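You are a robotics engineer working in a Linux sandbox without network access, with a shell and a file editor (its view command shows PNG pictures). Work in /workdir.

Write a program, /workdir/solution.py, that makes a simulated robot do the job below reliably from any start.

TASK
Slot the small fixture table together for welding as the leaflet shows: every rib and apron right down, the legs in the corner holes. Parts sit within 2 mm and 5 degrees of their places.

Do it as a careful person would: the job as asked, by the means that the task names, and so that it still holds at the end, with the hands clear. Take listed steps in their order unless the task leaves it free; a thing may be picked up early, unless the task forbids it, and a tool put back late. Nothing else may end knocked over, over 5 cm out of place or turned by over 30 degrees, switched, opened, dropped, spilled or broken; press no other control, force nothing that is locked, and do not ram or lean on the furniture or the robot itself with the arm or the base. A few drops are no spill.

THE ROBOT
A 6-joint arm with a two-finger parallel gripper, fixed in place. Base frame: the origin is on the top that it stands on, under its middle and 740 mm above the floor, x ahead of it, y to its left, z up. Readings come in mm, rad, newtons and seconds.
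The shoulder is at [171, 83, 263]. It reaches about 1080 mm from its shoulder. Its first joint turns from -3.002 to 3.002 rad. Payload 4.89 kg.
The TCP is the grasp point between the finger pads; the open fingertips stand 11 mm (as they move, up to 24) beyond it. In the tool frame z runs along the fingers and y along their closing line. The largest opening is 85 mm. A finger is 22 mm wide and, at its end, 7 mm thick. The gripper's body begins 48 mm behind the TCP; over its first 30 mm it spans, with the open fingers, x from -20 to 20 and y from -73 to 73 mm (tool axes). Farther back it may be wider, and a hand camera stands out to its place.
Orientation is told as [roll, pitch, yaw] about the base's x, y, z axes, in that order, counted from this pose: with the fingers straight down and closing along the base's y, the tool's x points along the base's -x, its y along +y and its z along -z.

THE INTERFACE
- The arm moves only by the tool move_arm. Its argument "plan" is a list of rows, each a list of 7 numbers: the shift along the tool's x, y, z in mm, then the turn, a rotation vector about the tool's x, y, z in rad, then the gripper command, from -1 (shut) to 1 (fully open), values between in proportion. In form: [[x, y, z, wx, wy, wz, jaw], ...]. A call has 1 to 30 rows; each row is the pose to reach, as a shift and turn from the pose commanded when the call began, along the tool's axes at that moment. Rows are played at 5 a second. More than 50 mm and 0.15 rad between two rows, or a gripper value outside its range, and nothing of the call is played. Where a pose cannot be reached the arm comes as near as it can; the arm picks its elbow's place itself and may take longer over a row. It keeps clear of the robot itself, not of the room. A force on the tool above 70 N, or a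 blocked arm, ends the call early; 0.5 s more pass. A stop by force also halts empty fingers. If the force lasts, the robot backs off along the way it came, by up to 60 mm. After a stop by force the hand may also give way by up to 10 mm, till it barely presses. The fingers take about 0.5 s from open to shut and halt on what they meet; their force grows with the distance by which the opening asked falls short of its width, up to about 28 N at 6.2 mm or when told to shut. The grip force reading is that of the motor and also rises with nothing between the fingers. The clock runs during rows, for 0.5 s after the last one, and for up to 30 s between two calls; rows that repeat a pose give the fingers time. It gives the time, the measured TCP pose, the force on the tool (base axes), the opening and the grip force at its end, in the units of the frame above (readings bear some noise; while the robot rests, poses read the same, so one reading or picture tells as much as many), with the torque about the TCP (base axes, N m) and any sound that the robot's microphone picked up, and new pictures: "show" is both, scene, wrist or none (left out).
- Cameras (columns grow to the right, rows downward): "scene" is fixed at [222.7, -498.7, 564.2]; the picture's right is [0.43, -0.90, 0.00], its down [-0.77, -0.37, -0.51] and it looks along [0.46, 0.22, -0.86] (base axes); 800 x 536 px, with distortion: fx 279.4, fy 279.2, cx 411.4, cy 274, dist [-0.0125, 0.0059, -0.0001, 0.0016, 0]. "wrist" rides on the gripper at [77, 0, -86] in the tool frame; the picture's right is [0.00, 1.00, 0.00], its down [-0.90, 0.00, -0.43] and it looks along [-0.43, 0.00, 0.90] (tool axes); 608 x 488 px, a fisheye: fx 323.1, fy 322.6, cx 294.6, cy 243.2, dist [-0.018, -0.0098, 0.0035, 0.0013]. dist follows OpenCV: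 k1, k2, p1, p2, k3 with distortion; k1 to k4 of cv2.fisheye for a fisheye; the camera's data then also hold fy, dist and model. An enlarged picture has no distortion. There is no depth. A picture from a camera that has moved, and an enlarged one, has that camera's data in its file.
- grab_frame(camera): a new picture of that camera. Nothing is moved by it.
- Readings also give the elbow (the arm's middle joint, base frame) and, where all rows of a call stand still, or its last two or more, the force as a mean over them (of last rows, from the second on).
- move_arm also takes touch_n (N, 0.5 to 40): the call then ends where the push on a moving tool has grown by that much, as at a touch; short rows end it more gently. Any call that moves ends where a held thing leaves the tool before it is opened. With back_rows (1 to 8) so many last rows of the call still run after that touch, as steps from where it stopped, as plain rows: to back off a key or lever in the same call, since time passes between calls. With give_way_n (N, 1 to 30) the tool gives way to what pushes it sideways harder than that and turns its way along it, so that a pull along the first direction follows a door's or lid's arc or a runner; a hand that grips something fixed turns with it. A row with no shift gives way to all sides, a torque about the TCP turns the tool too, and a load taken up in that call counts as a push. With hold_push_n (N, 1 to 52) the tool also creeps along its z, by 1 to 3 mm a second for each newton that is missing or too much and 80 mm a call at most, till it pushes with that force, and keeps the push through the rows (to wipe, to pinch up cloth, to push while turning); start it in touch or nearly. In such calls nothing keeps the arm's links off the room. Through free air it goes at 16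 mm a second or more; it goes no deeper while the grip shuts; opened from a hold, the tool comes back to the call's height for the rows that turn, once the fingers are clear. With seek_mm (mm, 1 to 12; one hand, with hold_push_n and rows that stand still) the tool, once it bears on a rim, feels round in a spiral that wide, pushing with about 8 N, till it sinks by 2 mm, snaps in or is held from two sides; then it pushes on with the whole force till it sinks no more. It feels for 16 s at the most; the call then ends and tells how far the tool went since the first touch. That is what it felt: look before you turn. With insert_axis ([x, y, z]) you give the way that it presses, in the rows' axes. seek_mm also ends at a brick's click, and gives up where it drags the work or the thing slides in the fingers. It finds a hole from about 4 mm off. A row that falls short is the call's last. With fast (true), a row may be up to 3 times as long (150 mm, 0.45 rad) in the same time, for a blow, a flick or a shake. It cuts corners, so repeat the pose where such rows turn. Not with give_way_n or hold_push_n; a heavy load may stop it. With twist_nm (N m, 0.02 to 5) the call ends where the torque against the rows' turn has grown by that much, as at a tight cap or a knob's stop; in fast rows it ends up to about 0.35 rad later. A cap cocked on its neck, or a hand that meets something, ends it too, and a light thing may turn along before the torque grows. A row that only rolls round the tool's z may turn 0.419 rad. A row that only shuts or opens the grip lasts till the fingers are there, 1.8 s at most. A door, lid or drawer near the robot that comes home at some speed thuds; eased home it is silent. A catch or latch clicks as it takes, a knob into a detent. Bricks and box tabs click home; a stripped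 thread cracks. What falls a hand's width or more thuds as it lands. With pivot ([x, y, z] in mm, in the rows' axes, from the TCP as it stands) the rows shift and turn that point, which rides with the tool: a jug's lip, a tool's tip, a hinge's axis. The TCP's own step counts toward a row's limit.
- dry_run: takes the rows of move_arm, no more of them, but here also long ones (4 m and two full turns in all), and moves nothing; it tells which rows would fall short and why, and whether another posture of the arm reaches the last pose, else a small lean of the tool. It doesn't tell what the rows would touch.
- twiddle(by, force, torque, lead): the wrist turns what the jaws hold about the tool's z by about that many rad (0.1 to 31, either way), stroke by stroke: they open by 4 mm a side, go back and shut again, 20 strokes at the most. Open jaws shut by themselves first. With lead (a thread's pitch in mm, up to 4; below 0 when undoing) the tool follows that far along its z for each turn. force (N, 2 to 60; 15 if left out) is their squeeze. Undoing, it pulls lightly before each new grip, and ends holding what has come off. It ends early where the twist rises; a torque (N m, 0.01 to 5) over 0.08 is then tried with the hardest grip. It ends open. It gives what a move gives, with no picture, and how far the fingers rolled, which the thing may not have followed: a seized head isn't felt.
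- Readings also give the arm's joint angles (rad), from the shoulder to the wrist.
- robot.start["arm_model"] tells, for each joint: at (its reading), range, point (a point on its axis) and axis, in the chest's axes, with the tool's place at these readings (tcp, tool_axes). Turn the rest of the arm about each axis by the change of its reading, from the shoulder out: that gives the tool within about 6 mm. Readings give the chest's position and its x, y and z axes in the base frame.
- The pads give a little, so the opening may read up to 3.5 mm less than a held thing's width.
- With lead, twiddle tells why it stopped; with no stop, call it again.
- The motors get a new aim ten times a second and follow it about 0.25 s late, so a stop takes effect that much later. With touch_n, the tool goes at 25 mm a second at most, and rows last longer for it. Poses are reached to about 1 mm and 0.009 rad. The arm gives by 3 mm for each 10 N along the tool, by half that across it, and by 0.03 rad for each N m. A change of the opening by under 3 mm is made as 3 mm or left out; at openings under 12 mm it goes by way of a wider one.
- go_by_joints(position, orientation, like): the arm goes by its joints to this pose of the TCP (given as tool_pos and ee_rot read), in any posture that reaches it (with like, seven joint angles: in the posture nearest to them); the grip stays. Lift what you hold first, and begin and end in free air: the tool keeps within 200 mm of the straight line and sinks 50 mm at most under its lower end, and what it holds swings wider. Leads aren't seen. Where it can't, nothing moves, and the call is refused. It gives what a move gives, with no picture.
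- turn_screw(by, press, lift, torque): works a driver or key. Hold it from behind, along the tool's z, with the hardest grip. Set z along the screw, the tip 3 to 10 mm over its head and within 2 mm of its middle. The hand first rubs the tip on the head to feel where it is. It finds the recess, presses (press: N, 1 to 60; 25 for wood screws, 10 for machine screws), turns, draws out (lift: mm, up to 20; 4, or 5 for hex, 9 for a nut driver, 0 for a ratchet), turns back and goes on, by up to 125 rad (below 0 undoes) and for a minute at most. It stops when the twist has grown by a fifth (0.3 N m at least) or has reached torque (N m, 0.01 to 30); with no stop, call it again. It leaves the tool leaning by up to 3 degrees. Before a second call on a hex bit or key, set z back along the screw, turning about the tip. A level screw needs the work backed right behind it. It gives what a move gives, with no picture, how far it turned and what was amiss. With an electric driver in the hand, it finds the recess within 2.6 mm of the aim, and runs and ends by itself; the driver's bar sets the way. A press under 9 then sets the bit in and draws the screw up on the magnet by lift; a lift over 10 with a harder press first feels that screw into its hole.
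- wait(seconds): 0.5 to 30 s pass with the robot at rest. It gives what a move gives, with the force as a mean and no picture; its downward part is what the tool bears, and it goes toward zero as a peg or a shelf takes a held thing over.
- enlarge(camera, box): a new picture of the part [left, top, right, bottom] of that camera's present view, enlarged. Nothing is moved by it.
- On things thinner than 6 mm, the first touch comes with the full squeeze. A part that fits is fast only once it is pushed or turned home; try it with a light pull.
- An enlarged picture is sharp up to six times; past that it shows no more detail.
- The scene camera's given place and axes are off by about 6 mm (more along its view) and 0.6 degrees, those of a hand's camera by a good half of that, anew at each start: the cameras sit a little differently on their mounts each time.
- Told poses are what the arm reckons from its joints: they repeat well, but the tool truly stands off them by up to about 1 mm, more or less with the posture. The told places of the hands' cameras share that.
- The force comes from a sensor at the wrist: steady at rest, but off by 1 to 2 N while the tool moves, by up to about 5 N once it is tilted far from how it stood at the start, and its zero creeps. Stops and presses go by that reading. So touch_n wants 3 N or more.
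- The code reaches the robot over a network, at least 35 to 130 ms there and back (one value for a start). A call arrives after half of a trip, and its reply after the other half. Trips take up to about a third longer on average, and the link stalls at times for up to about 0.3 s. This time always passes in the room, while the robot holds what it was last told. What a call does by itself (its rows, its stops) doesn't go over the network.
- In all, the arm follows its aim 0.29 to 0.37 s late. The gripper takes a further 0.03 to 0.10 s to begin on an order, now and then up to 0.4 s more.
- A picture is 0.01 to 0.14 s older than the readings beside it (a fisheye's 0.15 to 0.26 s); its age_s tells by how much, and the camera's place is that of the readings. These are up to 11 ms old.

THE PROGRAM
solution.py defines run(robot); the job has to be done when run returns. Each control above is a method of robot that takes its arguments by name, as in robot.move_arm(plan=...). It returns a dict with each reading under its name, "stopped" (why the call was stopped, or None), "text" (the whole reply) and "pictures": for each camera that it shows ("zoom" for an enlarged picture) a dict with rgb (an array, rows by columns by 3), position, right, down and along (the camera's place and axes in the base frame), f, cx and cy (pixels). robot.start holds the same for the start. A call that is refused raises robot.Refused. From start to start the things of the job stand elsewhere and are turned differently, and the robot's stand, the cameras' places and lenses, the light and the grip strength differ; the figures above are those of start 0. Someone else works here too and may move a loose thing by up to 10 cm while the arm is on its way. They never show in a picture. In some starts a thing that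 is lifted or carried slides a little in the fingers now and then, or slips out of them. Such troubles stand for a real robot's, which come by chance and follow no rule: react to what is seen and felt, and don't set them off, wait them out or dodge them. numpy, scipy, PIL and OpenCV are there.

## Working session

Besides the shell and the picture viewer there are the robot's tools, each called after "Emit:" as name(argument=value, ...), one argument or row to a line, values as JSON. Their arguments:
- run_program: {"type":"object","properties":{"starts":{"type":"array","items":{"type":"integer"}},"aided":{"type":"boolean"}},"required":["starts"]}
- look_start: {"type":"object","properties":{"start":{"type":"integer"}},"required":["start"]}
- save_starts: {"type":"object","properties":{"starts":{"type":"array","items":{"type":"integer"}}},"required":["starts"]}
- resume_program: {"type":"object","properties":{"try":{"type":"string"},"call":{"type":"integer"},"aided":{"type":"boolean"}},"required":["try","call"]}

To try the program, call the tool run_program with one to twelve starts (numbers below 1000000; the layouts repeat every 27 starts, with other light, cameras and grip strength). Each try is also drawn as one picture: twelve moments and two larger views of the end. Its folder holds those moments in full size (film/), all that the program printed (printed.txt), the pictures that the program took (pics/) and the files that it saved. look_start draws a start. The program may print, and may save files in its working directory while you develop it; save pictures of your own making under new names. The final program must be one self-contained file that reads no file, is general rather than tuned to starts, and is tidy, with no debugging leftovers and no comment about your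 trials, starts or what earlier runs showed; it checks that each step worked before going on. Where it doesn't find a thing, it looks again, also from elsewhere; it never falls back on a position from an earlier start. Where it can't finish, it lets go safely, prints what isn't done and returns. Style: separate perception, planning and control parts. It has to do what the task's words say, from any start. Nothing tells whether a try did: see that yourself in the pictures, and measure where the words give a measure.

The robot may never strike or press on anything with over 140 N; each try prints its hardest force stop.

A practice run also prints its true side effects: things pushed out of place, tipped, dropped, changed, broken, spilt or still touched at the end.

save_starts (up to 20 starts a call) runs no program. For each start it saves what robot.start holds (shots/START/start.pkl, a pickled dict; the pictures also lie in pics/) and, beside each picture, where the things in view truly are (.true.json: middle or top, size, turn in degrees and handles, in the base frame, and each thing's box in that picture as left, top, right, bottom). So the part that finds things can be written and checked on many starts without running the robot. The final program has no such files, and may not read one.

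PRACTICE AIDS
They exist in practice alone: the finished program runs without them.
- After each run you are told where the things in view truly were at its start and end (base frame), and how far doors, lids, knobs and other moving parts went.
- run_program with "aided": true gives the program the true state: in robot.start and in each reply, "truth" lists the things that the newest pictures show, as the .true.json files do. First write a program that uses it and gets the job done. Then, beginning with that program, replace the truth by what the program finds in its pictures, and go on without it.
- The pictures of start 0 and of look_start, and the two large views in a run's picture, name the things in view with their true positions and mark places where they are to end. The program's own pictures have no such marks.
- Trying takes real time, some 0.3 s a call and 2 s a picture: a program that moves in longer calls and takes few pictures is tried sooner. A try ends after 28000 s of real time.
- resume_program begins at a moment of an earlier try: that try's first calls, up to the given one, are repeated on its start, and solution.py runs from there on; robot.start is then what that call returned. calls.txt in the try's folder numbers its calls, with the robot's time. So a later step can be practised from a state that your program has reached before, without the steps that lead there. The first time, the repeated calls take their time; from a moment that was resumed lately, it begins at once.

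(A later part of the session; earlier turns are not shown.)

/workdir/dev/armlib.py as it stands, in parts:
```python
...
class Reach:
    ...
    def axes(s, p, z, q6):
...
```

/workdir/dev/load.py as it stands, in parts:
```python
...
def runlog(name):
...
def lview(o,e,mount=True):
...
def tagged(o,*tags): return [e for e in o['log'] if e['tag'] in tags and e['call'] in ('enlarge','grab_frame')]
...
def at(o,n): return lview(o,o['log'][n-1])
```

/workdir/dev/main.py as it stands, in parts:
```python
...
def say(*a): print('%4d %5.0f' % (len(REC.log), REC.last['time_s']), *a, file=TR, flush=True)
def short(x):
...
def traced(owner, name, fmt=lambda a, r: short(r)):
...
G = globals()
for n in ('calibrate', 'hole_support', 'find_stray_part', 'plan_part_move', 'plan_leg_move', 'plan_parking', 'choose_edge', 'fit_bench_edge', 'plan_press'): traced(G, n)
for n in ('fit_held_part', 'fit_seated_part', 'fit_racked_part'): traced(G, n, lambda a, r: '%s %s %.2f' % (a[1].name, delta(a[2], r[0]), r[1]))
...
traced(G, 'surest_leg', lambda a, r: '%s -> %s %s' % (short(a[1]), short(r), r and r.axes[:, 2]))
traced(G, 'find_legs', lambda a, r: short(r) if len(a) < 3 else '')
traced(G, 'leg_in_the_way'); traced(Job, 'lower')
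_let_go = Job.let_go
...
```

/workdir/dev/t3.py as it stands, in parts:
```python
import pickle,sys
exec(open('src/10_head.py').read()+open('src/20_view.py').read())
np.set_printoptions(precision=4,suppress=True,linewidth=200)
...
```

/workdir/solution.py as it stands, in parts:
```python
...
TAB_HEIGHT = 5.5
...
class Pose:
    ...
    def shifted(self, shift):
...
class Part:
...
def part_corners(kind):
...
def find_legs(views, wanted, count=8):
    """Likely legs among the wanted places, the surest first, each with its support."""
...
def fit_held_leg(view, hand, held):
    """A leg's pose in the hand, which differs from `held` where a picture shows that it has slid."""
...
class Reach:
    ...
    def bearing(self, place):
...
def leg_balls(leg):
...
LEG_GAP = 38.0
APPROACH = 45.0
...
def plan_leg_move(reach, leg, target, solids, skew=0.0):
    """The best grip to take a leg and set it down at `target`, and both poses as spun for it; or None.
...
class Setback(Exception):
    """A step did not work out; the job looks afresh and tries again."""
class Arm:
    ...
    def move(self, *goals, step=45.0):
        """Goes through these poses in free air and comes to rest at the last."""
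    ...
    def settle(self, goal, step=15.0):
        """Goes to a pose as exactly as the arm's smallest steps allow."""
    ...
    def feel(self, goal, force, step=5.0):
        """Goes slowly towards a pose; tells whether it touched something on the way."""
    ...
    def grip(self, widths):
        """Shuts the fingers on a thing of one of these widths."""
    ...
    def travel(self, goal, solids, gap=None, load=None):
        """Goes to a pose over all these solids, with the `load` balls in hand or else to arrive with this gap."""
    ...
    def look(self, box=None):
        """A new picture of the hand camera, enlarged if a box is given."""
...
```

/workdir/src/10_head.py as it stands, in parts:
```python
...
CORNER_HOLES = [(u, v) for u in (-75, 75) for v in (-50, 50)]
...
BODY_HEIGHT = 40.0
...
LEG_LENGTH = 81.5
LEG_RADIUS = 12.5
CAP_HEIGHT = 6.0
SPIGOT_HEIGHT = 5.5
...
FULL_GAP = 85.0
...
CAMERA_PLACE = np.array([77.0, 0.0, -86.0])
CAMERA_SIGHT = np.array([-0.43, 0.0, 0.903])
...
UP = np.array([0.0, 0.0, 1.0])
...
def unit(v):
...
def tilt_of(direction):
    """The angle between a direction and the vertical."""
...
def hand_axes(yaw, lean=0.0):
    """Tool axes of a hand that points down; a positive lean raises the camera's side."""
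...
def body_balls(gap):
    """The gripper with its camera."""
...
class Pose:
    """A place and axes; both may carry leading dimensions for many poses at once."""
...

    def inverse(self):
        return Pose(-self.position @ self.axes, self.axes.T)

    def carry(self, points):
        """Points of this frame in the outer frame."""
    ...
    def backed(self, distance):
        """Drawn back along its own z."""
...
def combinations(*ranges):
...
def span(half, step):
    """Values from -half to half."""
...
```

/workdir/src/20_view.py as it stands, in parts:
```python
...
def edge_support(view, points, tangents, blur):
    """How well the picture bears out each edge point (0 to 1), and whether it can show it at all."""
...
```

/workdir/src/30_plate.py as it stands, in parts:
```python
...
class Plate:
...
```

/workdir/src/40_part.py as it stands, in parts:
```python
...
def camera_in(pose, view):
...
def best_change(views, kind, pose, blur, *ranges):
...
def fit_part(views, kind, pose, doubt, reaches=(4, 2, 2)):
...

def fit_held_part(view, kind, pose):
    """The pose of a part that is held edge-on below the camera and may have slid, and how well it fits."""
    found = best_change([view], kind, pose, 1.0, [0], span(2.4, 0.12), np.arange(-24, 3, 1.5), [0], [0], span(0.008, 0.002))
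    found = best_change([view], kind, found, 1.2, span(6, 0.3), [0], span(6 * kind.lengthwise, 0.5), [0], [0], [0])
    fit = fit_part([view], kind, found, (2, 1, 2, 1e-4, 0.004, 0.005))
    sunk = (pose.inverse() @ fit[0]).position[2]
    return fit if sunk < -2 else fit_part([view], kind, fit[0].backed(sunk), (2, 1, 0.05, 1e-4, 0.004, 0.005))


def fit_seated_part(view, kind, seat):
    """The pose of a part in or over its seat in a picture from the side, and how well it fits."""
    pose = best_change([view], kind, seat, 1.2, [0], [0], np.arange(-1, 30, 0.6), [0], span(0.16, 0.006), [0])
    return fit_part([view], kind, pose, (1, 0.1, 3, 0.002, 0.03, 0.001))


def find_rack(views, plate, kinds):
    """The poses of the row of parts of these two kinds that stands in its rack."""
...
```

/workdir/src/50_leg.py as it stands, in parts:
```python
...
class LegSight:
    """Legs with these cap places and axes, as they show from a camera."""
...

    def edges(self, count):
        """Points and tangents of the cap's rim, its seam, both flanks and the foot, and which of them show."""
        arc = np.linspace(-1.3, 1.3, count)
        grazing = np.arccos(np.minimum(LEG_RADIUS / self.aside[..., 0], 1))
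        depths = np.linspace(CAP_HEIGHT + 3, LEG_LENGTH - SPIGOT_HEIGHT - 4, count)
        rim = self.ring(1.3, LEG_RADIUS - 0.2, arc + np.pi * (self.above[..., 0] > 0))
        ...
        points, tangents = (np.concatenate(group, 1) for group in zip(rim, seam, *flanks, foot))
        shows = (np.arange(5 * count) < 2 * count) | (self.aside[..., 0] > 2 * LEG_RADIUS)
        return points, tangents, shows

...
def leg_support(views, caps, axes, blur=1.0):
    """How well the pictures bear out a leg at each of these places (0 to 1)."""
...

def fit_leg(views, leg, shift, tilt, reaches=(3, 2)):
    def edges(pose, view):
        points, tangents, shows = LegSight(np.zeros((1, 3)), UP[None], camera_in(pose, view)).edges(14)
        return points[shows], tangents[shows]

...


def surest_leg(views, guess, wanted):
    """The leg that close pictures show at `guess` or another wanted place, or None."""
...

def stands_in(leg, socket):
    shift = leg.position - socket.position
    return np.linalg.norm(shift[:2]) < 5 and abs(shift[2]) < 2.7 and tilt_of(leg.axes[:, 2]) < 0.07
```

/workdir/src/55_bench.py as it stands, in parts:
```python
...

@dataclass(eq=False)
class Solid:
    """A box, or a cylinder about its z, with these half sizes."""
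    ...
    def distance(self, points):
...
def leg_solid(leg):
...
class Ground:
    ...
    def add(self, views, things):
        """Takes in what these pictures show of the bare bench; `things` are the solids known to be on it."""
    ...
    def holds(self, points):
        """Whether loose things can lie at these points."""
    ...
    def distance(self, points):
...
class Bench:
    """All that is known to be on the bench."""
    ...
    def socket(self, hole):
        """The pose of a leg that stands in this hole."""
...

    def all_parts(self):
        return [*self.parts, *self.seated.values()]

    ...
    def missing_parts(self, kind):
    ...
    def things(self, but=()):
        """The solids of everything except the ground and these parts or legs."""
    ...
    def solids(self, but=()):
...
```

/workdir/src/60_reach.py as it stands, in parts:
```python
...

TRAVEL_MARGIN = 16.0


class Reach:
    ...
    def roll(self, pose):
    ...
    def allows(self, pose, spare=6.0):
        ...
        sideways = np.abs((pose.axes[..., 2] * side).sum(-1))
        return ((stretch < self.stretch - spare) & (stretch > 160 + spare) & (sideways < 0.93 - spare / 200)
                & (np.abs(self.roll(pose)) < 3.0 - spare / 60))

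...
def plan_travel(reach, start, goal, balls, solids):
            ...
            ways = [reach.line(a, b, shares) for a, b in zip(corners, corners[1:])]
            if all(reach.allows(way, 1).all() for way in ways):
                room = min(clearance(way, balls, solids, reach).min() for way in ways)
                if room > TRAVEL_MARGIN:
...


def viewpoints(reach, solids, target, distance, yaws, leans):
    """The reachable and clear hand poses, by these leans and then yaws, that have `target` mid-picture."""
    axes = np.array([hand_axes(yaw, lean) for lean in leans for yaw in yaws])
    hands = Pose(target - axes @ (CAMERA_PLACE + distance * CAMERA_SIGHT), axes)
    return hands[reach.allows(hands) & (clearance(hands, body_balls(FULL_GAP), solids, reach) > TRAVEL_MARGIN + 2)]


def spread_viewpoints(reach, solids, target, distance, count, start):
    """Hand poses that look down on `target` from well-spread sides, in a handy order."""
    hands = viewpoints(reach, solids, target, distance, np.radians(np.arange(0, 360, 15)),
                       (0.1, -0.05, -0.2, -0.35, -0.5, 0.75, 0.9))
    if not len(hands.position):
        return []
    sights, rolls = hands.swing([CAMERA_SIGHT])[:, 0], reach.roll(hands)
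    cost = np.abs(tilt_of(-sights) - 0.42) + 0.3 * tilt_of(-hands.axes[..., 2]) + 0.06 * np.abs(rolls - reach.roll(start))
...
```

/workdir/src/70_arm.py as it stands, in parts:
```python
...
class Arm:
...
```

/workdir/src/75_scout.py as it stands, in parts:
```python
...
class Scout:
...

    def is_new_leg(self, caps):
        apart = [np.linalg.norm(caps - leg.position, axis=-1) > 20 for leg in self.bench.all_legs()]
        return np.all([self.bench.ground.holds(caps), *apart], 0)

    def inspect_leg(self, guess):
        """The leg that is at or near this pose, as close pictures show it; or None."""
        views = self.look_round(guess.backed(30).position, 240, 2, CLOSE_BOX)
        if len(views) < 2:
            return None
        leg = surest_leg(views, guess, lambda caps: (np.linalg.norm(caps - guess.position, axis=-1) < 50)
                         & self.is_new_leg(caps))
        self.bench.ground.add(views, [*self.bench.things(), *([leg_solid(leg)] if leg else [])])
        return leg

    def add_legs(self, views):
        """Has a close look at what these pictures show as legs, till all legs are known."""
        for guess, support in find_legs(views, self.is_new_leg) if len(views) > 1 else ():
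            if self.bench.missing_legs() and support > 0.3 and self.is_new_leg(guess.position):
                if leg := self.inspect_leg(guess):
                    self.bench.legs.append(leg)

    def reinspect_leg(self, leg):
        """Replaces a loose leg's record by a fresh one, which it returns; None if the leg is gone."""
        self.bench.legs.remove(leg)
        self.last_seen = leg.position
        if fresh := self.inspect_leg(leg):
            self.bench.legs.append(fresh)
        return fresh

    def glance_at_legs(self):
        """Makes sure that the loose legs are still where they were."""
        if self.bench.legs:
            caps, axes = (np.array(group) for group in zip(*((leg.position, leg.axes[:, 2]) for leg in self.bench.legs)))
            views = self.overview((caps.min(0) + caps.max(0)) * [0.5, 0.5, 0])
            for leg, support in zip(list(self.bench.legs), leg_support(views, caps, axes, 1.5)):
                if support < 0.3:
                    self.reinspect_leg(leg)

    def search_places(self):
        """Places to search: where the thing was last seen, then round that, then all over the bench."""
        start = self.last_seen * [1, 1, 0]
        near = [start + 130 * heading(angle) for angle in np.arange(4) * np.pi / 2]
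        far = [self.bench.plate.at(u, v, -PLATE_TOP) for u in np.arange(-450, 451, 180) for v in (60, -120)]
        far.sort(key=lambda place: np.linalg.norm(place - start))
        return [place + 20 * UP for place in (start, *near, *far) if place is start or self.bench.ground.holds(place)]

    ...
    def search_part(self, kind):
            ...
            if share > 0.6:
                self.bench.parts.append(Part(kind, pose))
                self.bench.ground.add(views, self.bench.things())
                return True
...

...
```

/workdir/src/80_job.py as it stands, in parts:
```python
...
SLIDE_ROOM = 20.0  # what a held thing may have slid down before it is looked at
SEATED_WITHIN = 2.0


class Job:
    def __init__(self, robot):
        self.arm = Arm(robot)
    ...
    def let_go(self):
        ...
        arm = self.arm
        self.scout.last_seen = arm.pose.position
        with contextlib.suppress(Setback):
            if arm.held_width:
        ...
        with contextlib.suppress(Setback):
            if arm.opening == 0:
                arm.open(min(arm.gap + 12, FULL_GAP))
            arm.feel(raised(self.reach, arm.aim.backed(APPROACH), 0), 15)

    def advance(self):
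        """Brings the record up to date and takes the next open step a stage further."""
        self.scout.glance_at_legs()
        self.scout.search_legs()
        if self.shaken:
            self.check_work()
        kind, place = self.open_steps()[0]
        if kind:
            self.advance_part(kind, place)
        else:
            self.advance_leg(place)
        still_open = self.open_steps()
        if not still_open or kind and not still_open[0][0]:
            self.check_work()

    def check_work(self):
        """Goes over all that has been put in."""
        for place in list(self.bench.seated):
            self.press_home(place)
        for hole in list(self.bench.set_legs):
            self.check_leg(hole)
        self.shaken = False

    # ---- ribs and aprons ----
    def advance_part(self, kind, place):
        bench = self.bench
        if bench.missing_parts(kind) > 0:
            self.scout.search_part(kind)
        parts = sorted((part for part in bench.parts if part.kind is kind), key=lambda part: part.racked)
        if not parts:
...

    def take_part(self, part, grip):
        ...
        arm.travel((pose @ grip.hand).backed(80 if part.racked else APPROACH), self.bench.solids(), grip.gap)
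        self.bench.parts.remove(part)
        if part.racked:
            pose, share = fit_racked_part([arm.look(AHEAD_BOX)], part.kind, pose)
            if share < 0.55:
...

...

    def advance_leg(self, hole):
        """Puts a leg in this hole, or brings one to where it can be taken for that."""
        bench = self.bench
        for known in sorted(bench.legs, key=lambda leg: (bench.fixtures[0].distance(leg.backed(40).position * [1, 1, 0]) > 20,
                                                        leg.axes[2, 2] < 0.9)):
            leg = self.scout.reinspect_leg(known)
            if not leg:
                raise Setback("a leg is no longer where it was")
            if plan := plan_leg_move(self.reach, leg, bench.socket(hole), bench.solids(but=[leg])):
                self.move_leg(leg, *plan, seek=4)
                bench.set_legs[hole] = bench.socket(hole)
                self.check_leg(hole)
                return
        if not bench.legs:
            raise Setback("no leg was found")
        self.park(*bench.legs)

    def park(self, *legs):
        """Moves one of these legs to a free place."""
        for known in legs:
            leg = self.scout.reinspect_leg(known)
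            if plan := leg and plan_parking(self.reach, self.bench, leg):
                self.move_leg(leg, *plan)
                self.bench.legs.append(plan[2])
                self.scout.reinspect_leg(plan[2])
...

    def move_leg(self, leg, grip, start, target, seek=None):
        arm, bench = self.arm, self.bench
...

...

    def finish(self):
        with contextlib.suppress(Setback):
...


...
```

View /workdir/dev/a.png

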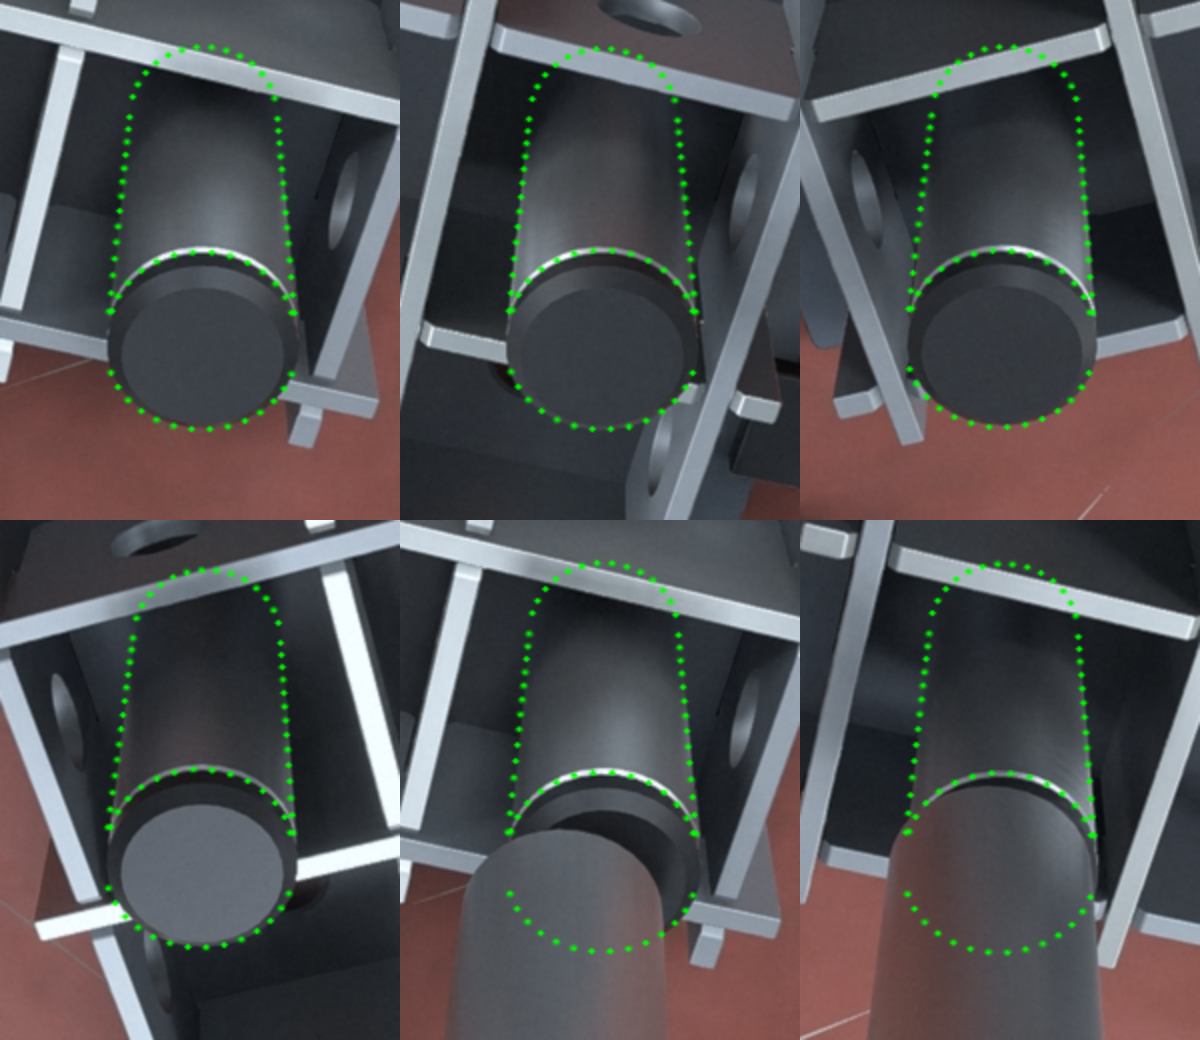

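```bash
cd /workdir; python - <<'E'
s=open('src/50_leg.py').read()
s=s.replace('''    def edges(self, count):
        """Points and tangents of the cap's rim, its seam, both flanks and the foot, and which of them show."""''','''    def edges(self, count, whole=True):
        """Points and tangents of the cap's rim, its seam, both flanks and the foot, and which of them show.

        Of a leg that is not seen whole, only the end that stands out of the table counts.
        """''')
s=s.replace("depths = np.linspace(CAP_HEIGHT + 3, LEG_LENGTH - SPIGOT_HEIGHT - 4, count)","depths = np.linspace(CAP_HEIGHT + 3, LEG_LENGTH - SPIGOT_HEIGHT - (4 if whole else BODY_HEIGHT + 8), count)")
s=s.replace('''        shows = (np.arange(5 * count) < 2 * count) | (self.aside[..., 0] > 2 * LEG_RADIUS)
''','''        group = np.arange(5 * count) // count
        shows = (group < 2) | (self.aside[..., 0] > 2 * LEG_RADIUS) & (whole | (group < 4))
''')
s=s.replace('''def fit_leg(views, leg, shift, tilt, reaches=(3, 2)):
    def edges(pose, view):
        points, tangents, shows = LegSight(np.zeros((1, 3)), UP[None], camera_in(pose, view)).edges(14)''','''def fit_leg(views, leg, shift, tilt, reaches, whole=True):
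    def edges(pose, view):
        points, tangents, shows = LegSight(np.zeros((1, 3)), UP[None], camera_in(pose, view)).edges(14, whole)''')
s=s.replace('''def stands_in(''','''def fit_set_leg(views, socket):
    """The pose of a leg that stands in or beside this socket, and how well the pictures bear it out."""
    caps = socket.position + combinations(span(12, 0.8), span(12, 0.8), np.arange(-1, 7.5, 0.8))
    support = 0
    for view in views:
        points, tangents, _ = LegSight(caps, np.tile(UP, (len(caps), 1)), view.position).edges(8, False)
        rim, seam, left, right, _ = edge_support(view, points, tangents, 1.2)[0].reshape(len(caps), 5, -1).mean(2).T
        support += (2 * seam + rim + (left + right) / 2) / 4 / len(views)
    leg, _ = fit_leg(views, Pose(caps[np.argmax(support)], np.eye(3)), 0.7, 0.02, (3, 2), False)
    return leg, support.max()


def stands_in(''')
open('src/50_leg.py','w').write(s)
E
cat > dev/t31.py <<'E'
exec(open('dev/load.py').read())
o=runlog('012_start30'); B=Bench(Plate(*o['plate']))
def show(V,S):
    t0=time.time(); l,s=fit_set_leg(V,S); return '%.2f%s t%.0f'%(s,(l.position-S.position).round(1),np.degrees(tilt_of(l.axes[:,2])))
for pair in ((367,369),(380,382),(537,539)):
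    V=[at(o,n) for n in pair]; print(pair,*[show(V,B.socket(h)) for h in ((-75,-50),(-25,-50),(-75,0),(-75,50))])
for s in (29,30,32,34,36,37,43,44,46,47):
    o=runlog(f'010_start{s}'); B=Bench(Plate(*o['plate'])); V=[lview(o,e) for e in tagged(o,'final')][:2]
    if V: print(s,*[show(V,B.socket(h)) for h in CORNER_HOLES+[(25,0),(-25,50)]])
E
python dev/t31.py
```

```text
(367, 369) 0.59[0.  0.1 0.3] t0 0.20[-11.9   5.1   7.2] t1 0.21[-5.2 -4.8  5.4] t2 0.14[-3.5 11.2 -0.7] t1
(380, 382) 0.65[-0.2  0.3 -0.3] t0 0.22[-12.4   7.4   3. ] t2 0.22[ 9.1 12.5  7. ] t2 0.08[12.3 12.2 -0.3] t1
(537, 539) 0.49[ 0.3  0.1 -1. ] t0 0.18[-11.3  -0.7   0. ] t1 0.20[ -2.6 -11.    7.4] t1 0.08[ 12.  -11.    6.8] t1
29 0.59[0.3 0.4 0.3] t2 0.50[-0.   0.1  1.2] t1 0.60[0.1 0.2 0.2] t3 0.51[-0.  -0.   1.3] t1 0.18[-2.5 11.4  6.7] t0 0.19[  0.2 -10.9   7. ] t1
30 0.63[ 0.2 -0.4 -0.2] t2 0.58[ 0.2 -0.1  0.2] t0 0.66[ 0.3  0.  -0.1] t2 0.55[-0.1  0.   0.4] t0 0.18[-10.9 -10.6   5.5] t1 0.19[  0.1 -10.    6.7] t0
34 0.65[ 0.4 -0.1 -0.6] t1 0.56[ 0.1 -0.3 -0.1] t1 0.65[ 0.5  0.1 -0.4] t1 0.59[ 0.2  0.1 -0.2] t0 0.20[-10.6 -12.    4.7] t1 0.19[  0.2 -11.4   6.1] t1
36 0.26[ -6.7 -12.3  -0.3] t2 0.58[ 0.  -0.  -0.5] t1 0.65[-0.   0.2 -0.1] t1 0.59[-0.1  0.3  0.1] t0 0.20[12.2 12.8  6.9] t0 0.19[-0.7 -8.7  8.6] t1
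37 0.67[ 0.4  0.  -0.2] t1 0.59[ 0.1  0.1 -0.1] t0 0.67[ 0.3  0.3 -0.5] t1 0.55[-0.1  0.4 -0.2] t0 0.18[ 2.7 10.7  7.7] t0 0.19[ 0.5 -7.8  7.6] t2
43 0.28[ -4.4 -12.3   0.5] t3 0.56[-0.3 -0.1  0.6] t0 0.69[ 0.4  0.2 -0.9] t1 0.57[ 0.1 -0.2 -0.3] t0 0.20[-10.2 -11.6   5.1] t1 0.17[ 11.5 -11.2   7.1] t2
44 0.65[ 0.  -0.3 -0.2] t2 0.55[-0.2 -0.4  0.4] t0 0.66[ 0.1  0.  -0.6] t2 0.58[-0.3 -0.  -0.1] t0 0.18[-2.6 11.   6.9] t0 0.18[ -0.  -10.6   7.3] t1
46 0.56[ 0.8 -0.5 -0.8] t3 0.50[0.  0.1 0.7] t1 0.56[ 0.5  0.1 -0.9] t2 0.54[0.  0.2 0. ] t1 0.18[-4.7 12.6  3.1] t1 0.20[-13.   -3.1  -1.4] t3
47 0.65[ 0.5  0.  -0.3] t1 0.57[0.  0.1 0.4] t0 0.65[ 0.4  0.3 -0.4] t1 0.57[0.1 0.2 0.1] t0 0.20[-10.4 -12.1   5.7] t1 0.20[  0.3 -11.7   7.2] t0
```

```bash
cd /workdir; cat dev/t24.py; python - <<'E'
s=open('src/40_part.py').read()
a=s.index('def fit_held_part'); b=s.index('def fit_seated_part')
s=s[:a]+'''def fit_held_part(view, kind, pose):
    """The pose of a part that is held edge-on below the camera and may have slid, and how well it fits.

    The width of its top face tells its height only roughly, so it counts as sunk only where that is plain.
    """
    found = best_change([view], kind, pose, 1.0,
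                        [0], span(2.4, 0.12), np.arange(-24, 12, 1.5), [0], [0], span(0.008, 0.002))
    found = best_change([view], kind, found, 1.2, span(6, 0.3), [0], span(12 * kind.lengthwise, 0.5), [0], [0], [0])
    found, share = fit_part([view], kind, found, (2, 1, 2, 1e-4, 0.004, 0.005))
    risen = (pose.inverse() @ found).position[2]
    if risen > -2:
        found, _ = fit_part([view], kind, found.backed(risen), (2, 1, 0.05, 1e-4, 0.004, 0.005))
    return found, share


'''+s[b:]
open('src/40_part.py','w').write(s)
E
python dev/t24.py | cut -c1-260
```

```text
exec(open('dev/load.py').read())
K={k.name:k for k in LEAFLET_ORDER}
for s in (29,30,32,34,43,46):
    o=runlog(f'010_start{s}'); out=[]
    for e in tagged(o,'hover'):
        v=lview(o,e); exp=Pose(*e['exp'][:2]); k=K[e['exp'][2]]; h=tool(e['reading']); held=h.inverse()@exp
        x=unit(held.axes[:,0]*[1,0,1]); held=Pose(held.position*[1,0,1],axes_of(x,unit(np.cross(x,[0,np.sign(held.axes[1,1]),0])))); exp=h@held
        tr=min([t for t in e['truth'] if t['name']==k.name],key=lambda t:np.linalg.norm(t['centre']-exp.position))
        p,sh=fit_held_part(v,k,exp); d=exp.inverse()@p
        out.append('%.0f:%.1f,%.1f,%.1f y%.0f %.2f|'%(tr['centre'][2]+22.7-exp.position[2],*d.position,1000*rotvec(d.axes)[2],sh))
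    print(s,*out)
29 0:-0.6,0.9,0.0 y-1 0.99| 1:0.1,0.7,0.0 y-3 0.99| 1:-0.2,0.3,0.0 y-3 0.96| 0:-0.2,0.5,0.0 y-2 0.96| 1:0.4,0.5,0.0 y-0 1.00| 1:0.8,0.9,0.0 y-1 1.00| 1:0.9,0.4,0.0 y-1 0.98| -5:1.8,0.7,-0.0 y-2 0.98| 1:0.8,1.0,0.0 y-1 0.98|
30 1:0.2,-1.2,0.0 y-1 0.87| 0:-0.3,-1.8,0.0 y-4 0.97| 1:-0.1,-1.4,0.0 y-5 0.96| 1:0.2,-1.6,0.0 y-5 0.93| 2:-0.8,0.1,0.0 y-2 1.00| 2:0.4,0.3,0.0 y-1 1.00| 0:-0.4,0.5,0.0 y-0 1.00| 2:-0.1,-0.3,0.0 y-2 0.88| 1:-0.1,0.6,0.0 y-1 0.98|
32 1:0.2,0.6,0.0 y-1 0.93| 0:-0.3,0.3,0.0 y-2 1.00| 0:-0.2,0.5,0.0 y-1 0.90| 1:0.1,-1.0,0.0 y0 1.00| -6:0.8,-1.1,-4.1 y0 1.00| 0:1.2,-1.1,0.0 y0 1.00| 1:0.7,-0.8,0.0 y-3 0.93| 1:1.1,-1.1,0.0 y-2 1.00|
34 1:0.2,1.5,0.0 y2 0.97| 1:-0.2,1.2,0.0 y-1 0.84| 1:-0.0,1.5,0.0 y0 0.96| -13:0.4,1.1,-13.4 y0 0.96| 0:-0.2,-0.0,0.0 y2 1.00| 1:-0.1,-0.4,0.0 y0 1.00| 1:-0.5,-0.3,0.0 y1 1.00| 1:-0.5,-0.5,0.0 y1 0.98| 1:-0.2,-0.6,0.0 y1 1.00|
43 1:-0.0,-0.5,0.0 y-1 0.97| 1:0.3,-0.4,0.0 y-1 0.96| 1:-0.2,-0.7,0.0 y-1 0.96| 2:-0.2,-1.2,-0.0 y0 0.98| 1:-0.1,-1.2,0.0 y-0 0.98| 1:-0.3,-1.2,-0.0 y-1 0.92| 2:-0.6,-1.2,0.0 y-1 0.94| 2:-0.4,-1.1,0.0 y-0 0.96|
46 1:-0.1,0.2,0.0 y-1 0.82| 1:0.1,0.4,0.0 y0 0.83| 1:-0.3,0.5,0.0 y2 0.95| 0:0.6,1.0,0.0 y3 0.90| 0:1.5,-0.6,0.0 y-0 0.98| 0:1.5,-0.6,0.0 y1 0.98| 1:1.2,-1.1,0.0 y1 1.00| 1:1.0,-0.2,0.0 y3 1.00| 1:1.6,-0.3,0.0 y2 1.00|
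```

```bash
cd /workdir; cat > dev/ed.py <<'E'
def edit(path,*pairs):
    s=open('/workdir/src/'+path).read()
    for a,b in zip(pairs[::2],pairs[1::2]):
        if isinstance(a,tuple):
            i=s.index(a[0]); j=s.index(a[1],i+1) if a[1] else len(s); s=s[:i]+b+s[j:]
        else:
            assert s.count(a)==1,(s.count(a),a); s=s.replace(a,b)
    open('/workdir/src/'+path,'w').write(s)
E
python - <<'E'
exec(open('dev/ed.py').read())
edit('60_reach.py',
'''TRAVEL_MARGIN = 16.0
''','''TRAVEL_MARGIN = 16.0
BODY_RADIUS = 278.0  # the wrist keeps this far from the first joint's axis
''',
'''        return ((stretch < self.stretch - spare) & (stretch > 160 + spare) & (sideways < 0.93 - spare / 200)
                & (np.abs(self.roll(pose)) < 3.0 - spare / 60))''',
'''        radius = np.linalg.norm((centre - self.shoulder)[..., :2], axis=-1)
        return ((stretch < self.stretch - spare) & (stretch > 170 + spare) & (radius > BODY_RADIUS + spare)
                & (sideways < 0.93 - spare / 200) & (np.abs(self.roll(pose)) < 3.0 - spare / 60))''',
'''            if all(reach.allows(way, 1).all() for way in ways):
''','''            allowed = np.concatenate([reach.allows(way, 1) for way in ways])
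            if allowed[np.argmax(allowed):].all():
''',
('def viewpoints','def spread_viewpoints'),
'''def viewpoints(reach, solids, target, distance, yaws, leans):
    """The reachable and clear hand poses, by these leans and then yaws, that have `target` mid-picture."""
    axes = np.array([hand_axes(yaw, lean) for lean in leans for yaw in yaws])
    hands = Pose(target - axes @ (CAMERA_PLACE + distance * CAMERA_SIGHT), axes)
    return hands[reach.allows(hands) & (clearance(hands, body_balls(FULL_GAP), solids, reach) > TRAVEL_MARGIN + 2)]


def in_sight(hand, points):
    """Which of these points the camera sees past the fingers."""
    rays = unit(hand.inverse().carry(points) - CAMERA_PLACE)
    return (rays[:, 0] > -0.55 * rays[:, 2]) & (rays @ CAMERA_SIGHT > 0.76)


''')
edit('50_leg.py',
('def stands_in',None),
'''def stands_in(leg, socket):
    shift = leg.position - socket.position
    return np.linalg.norm(shift[:2]) < 3.5 and abs(shift[2]) < 2.7


''',
('def fit_set_leg','def stands_in'),
'''def fit_set_leg(views, socket):
    """The pose of a leg that stands among the ribs in or beside this socket, or None."""
    caps = socket.position + combinations(span(12, 0.8), span(12, 0.8), np.arange(-1, 7.5, 0.8))
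    support = np.zeros(len(caps))
    for view in views:
        points, tangents, _ = LegSight(caps, np.tile(UP, (len(caps), 1)), view.position).edges(8, False)
        rim, seam, left, right, _ = edge_support(view, points, tangents, 1.2)[0].reshape(len(caps), 5, -1).mean(2).T
        support += (2 * seam + rim + (left + right) / 2) / 4 / len(views)
    if support.max() < 0.38:
        return None
    leg, _ = fit_leg(views, Pose(caps[np.argmax(support)], np.eye(3)), 0.7, 0.02, (3, 2), False)
    return Pose(leg.position, np.eye(3))


''')
edit('55_bench.py',
'''    def all_parts(self):''','''    def over_plate(self, point):
        return self.fixtures[0].distance(point * [1, 1, 0]) < 5

    def all_parts(self):''')
edit('75_scout.py',
('    def is_new_leg','    def add_legs'),
'''    def is_new_leg(self, caps):
        """Whether the cap of a leg that is not yet known could be at these places."""
        free = [solid.distance(caps) > 4 for solid in self.bench.things()]
        return np.all([self.bench.ground.holds(caps), *free], 0)

    def inspect_leg(self, guess):
        """The leg that is at or near this pose, as close pictures show it; or None."""
        def wanted(caps):
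            return (np.linalg.norm(caps - guess.position, axis=-1) < 50) & self.is_new_leg(caps)

        views = self.look_round(guess.backed(30).position, 240, 2, CLOSE_BOX)
        if len(views) < 2:
            return None
        if self.bench.over_plate(guess.position) and tilt_of(guess.axes[:, 2]) < 0.1:
            socket = Pose(np.array([*guess.position[:2], LEG_LENGTH]), np.eye(3))
            return fit_set_leg(views, socket) or surest_leg(views, guess, wanted)
        leg = surest_leg(views, guess, wanted)
        self.bench.ground.add(views, [*self.bench.things(), *([leg_solid(leg)] if leg else [])])
        return leg

''',
('    def reinspect_leg','    def search_places'),
'''    def reinspect_leg(self, leg):
        """Replaces a loose leg's record by a fresh one, which it returns; None if the leg is gone."""
        self.bench.legs.remove(leg)
        if fresh := self.inspect_leg(leg):
            self.bench.legs.append(fresh)
        else:
            self.last_seen = leg.position
        return fresh

    def glance_at_legs(self):
        """Makes sure that the loose legs are still where they were."""
        legs = list(self.bench.legs)
        if len(legs) > 1:
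            caps, axes = np.array([leg.position for leg in legs]), np.array([leg.axes[:, 2] for leg in legs])
            middle = (caps.min(0) + caps.max(0)) * [0.5, 0.5, 0]
            yaws = sorted(np.radians(np.arange(0, 360, 30)), key=lambda yaw: -hand_axes(yaw)[:, 0] @ self.arm.aim.axes[:, 0])
            hands = viewpoints(self.reach, self.bench.solids(), middle, 400, yaws, (0.3, 0.44, 0.15))
            views = [self.look_from(max(hands, key=lambda hand: in_sight(hand, caps).sum()))] if len(hands) else []
            legs = [leg for leg, support in zip(legs, leg_support(views, caps, axes, 1.5)) if support < 0.3]
        for leg in legs:
            self.reinspect_leg(leg)

''')
edit('10_head.py',
'''    def inverse(self):''','''    def __iter__(self):
        return map(Pose, self.position, self.axes)

    def inverse(self):''')
E
grep -n "len(hands" src/*.py
```

```text
src/60_reach.py:141:    if not len(hands.position):
src/75_scout.py:31:        return self.look_from(hands[0], box) if len(hands.position) else None
src/75_scout.py:155:            views = [self.look_from(max(hands, key=lambda hand: in_sight(hand, caps).sum()))] if len(hands) else []
```

```bash
cd /workdir; python - <<'E'
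exec(open('dev/ed.py').read())
edit('75_scout.py',
('    def glance_at_legs','    def search_places'),
'''    def glance_at_legs(self):
        """Makes sure that the loose legs are still where they were."""
        legs = list(self.bench.legs)
        if not legs:
            return
        caps, axes = np.array([leg.position for leg in legs]), np.array([leg.axes[:, 2] for leg in legs])
        middle = (caps.min(0) + caps.max(0)) * [0.5, 0.5, 0]
        yaws = self.reach.bearing(middle) - self.reach.roll(self.arm.aim) + sorted(span(3, 0.5), key=abs)
        hands = viewpoints(self.reach, self.bench.solids(), middle, 400, yaws, (0.3, 0.44, 0.15))
        hand = max(hands, key=lambda hand: in_sight(hand, caps).sum(), default=None)
        supports = leg_support([self.look_from(hand)], caps, axes, 1.5) if hand else np.zeros(len(legs))
        for leg, support in zip(legs, supports):
            if support < 0.3:
                self.reinspect_leg(leg)

''',
'''                self.bench.parts.append(Part(kind, pose))
''','''                self.bench.take_in(Part(kind, pose))
''')
edit('55_bench.py',
'''    def over_plate(self''','''    def take_in(self, part):
        """Records a part that has been found, as seated if it is so."""
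        for place in part.kind.places:
            seat = self.seat(part.kind, place)
            off = np.abs(seat.inverse().carry(part.pose.carry(part_corners(part.kind)))) - np.abs(part_corners(part.kind))
            if np.abs(off).max() < SEATED_WITHIN:
                self.seated[place] = Part(part.kind, seat)
                return
        self.parts.append(part)

    def over_plate(self''',
'''@dataclass(eq=False)
class Solid''','''SEATED_WITHIN = 2.0


@dataclass(eq=False)
class Solid''')
edit('80_job.py',
'''SEATED_WITHIN = 2.0
''','',
'''        self.scout.last_seen = arm.pose.position
        with''','''        if arm.opening == 0:
            self.scout.last_seen = arm.pose.position
        with''',
('    def advance(self)','    def check_work'),
'''    def advance(self):
        """Brings the record up to date and takes the next open step a stage further."""
        self.scout.glance_at_legs()
        self.scout.search_legs()
        kind, _ = self.open_steps()[0]
        if kind and self.bench.missing_parts(kind) > 0:
            self.scout.search_part(kind)
        if self.shaken:
            self.check_work()
        for kind, place in self.open_steps()[:1]:
            if kind:
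                self.advance_part(kind, place)
            else:
                self.advance_leg(place)
        if not self.open_steps():
            self.check_legs()

''',
'''        for hole in list(self.bench.set_legs):
            self.check_leg(hole)
        self.shaken = False
''','''        self.check_legs()
        self.shaken = False
''',
'''        if bench.missing_parts(kind) > 0:
            self.scout.search_part(kind)
        parts =''','''        parts =''',
'''        self.bench.parts.remove(part)
        if part.racked:''','''        self.bench.parts.remove(part)
        self.scout.last_seen = pose.position
        if part.racked:''',
('    def advance_leg','    def park'),
'''    def advance_leg(self, hole):
        """Puts a leg in this hole, or brings one to where it can be taken for that."""
        bench, socket = self.bench, self.bench.socket(hole)
        for known in sorted(bench.legs, key=lambda leg: (not bench.over_plate(leg.position), leg.axes[2, 2] < 0.9)):
            leg = self.scout.reinspect_leg(known)
            if not leg:
                raise Setback("a leg is no longer where it was")
            if stands_in(leg, socket):
                bench.legs.remove(leg)
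            elif plan := plan_leg_move(self.reach, leg, socket, bench.solids(but=[leg])):
                self.set_leg(leg, *plan)
            else:
                continue
            bench.set_legs[hole] = socket
            self.check_leg(hole)
            return
        if not bench.legs:
            raise Setback("no leg was found")
        self.park(*bench.legs)

''',
'''                self.move_leg(leg, *plan)
''','''                self.put_down_leg(self.take_leg(leg, *plan[:2]), plan[2])
''',
('    def move_leg','    def finish'),
'''    def take_leg(self, leg, grip, start):
        """Grasps and lifts a leg, which lies at `start` as spun for the grip; returns its pose in the hand."""
        arm, hand = self.arm, start @ grip.hand
        arm.travel(hand.backed(APPROACH), self.bench.solids(), grip.gap)
        self.bench.legs.remove(leg)
        self.scout.last_seen = leg.position
        self.reach_for(hand)
        arm.grip([grip.width])
        arm.move(arm.aim.shifted(25 * UP), step=12)
        return grip.hand.inverse()

    def bring_leg(self, held, target, height):
        """Brings the held leg to this height over `target`; returns its pose in the hand as seen there."""
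        arm = self.arm
        arm.travel((target @ held.inverse()).shifted((height + SLIDE_ROOM) * UP), self.bench.solids(),
                   load=leg_balls(held))
        held = fit_held_leg(arm.look(HELD_BOX), arm.pose, held)
        arm.settle((target @ held.inverse()).shifted((height + SLIDE_ROOM / 2) * UP))
        return held

    def put_down_leg(self, held, target):
        held = self.bring_leg(held, target, 0)
        self.arm.feel((target @ held.inverse()).shifted(-5 * UP), 4, step=2.5)
        self.release(LEG_GAP - 5)

    def set_leg(self, leg, grip, start, socket):
        """Takes a leg to its hole; puts it back if it does not get down between the ribs."""
        held = self.take_leg(leg, grip, start)
        for seek in (4, 8):
            held = self.bring_leg(held, socket, BODY_HEIGHT + TAB_HEIGHT)
            if self.lower(socket @ held.inverse(), 6, seek) < BODY_HEIGHT / 2:
                self.release(LEG_GAP - 5)
                return
        self.put_down_leg(held, start)
        self.bench.legs.append(leg)
        raise Setback("something is in the way of a leg")

    def check_leg(self, hole):
        socket = self.bench.set_legs.pop(hole)
        leg = self.scout.inspect_leg(socket)
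        if leg and stands_in(leg, socket):
            self.bench.set_legs[hole] = socket
            return
        self.bench.legs += [leg] if leg else []
        self.scout.last_seen = socket.position
        raise Setback("a leg is not down in its hole")

    def check_legs(self):
        """Looks at all legs that have been set, and more closely at any that seems amiss."""
        views = self.scout.look_round(self.bench.plate.at(0, 0, 60), 270, 2, WIDE_BOX) if self.bench.set_legs else []
        for hole, socket in list(self.bench.set_legs.items()):
            if not ((leg := fit_set_leg(views, socket)) and stands_in(leg, socket)):
                self.check_leg(hole)

''')
s=open('dev/main.py').read()
s=s.replace("traced(G, 'find_legs', lambda a, r: short(r) if len(a) < 3 else '')","traced(G, 'fit_set_leg', lambda a, r: short(r and r.position - a[1].position))\n_fl = find_legs\ndef find_legs(*a):\n    r = _fl(*a)\n    if len(a) < 3: say('find_legs', short(r))\n    return r")
s=s.replace("'calibrate', 'hole_support', ","'calibrate', ").replace("traced(G, 'leg_in_the_way'); ","")
open('dev/main.py','w').write(s)
E
cat src/*.py dev/main.py > solution.py; python -c "import solution"
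```

```text
(no output)
```

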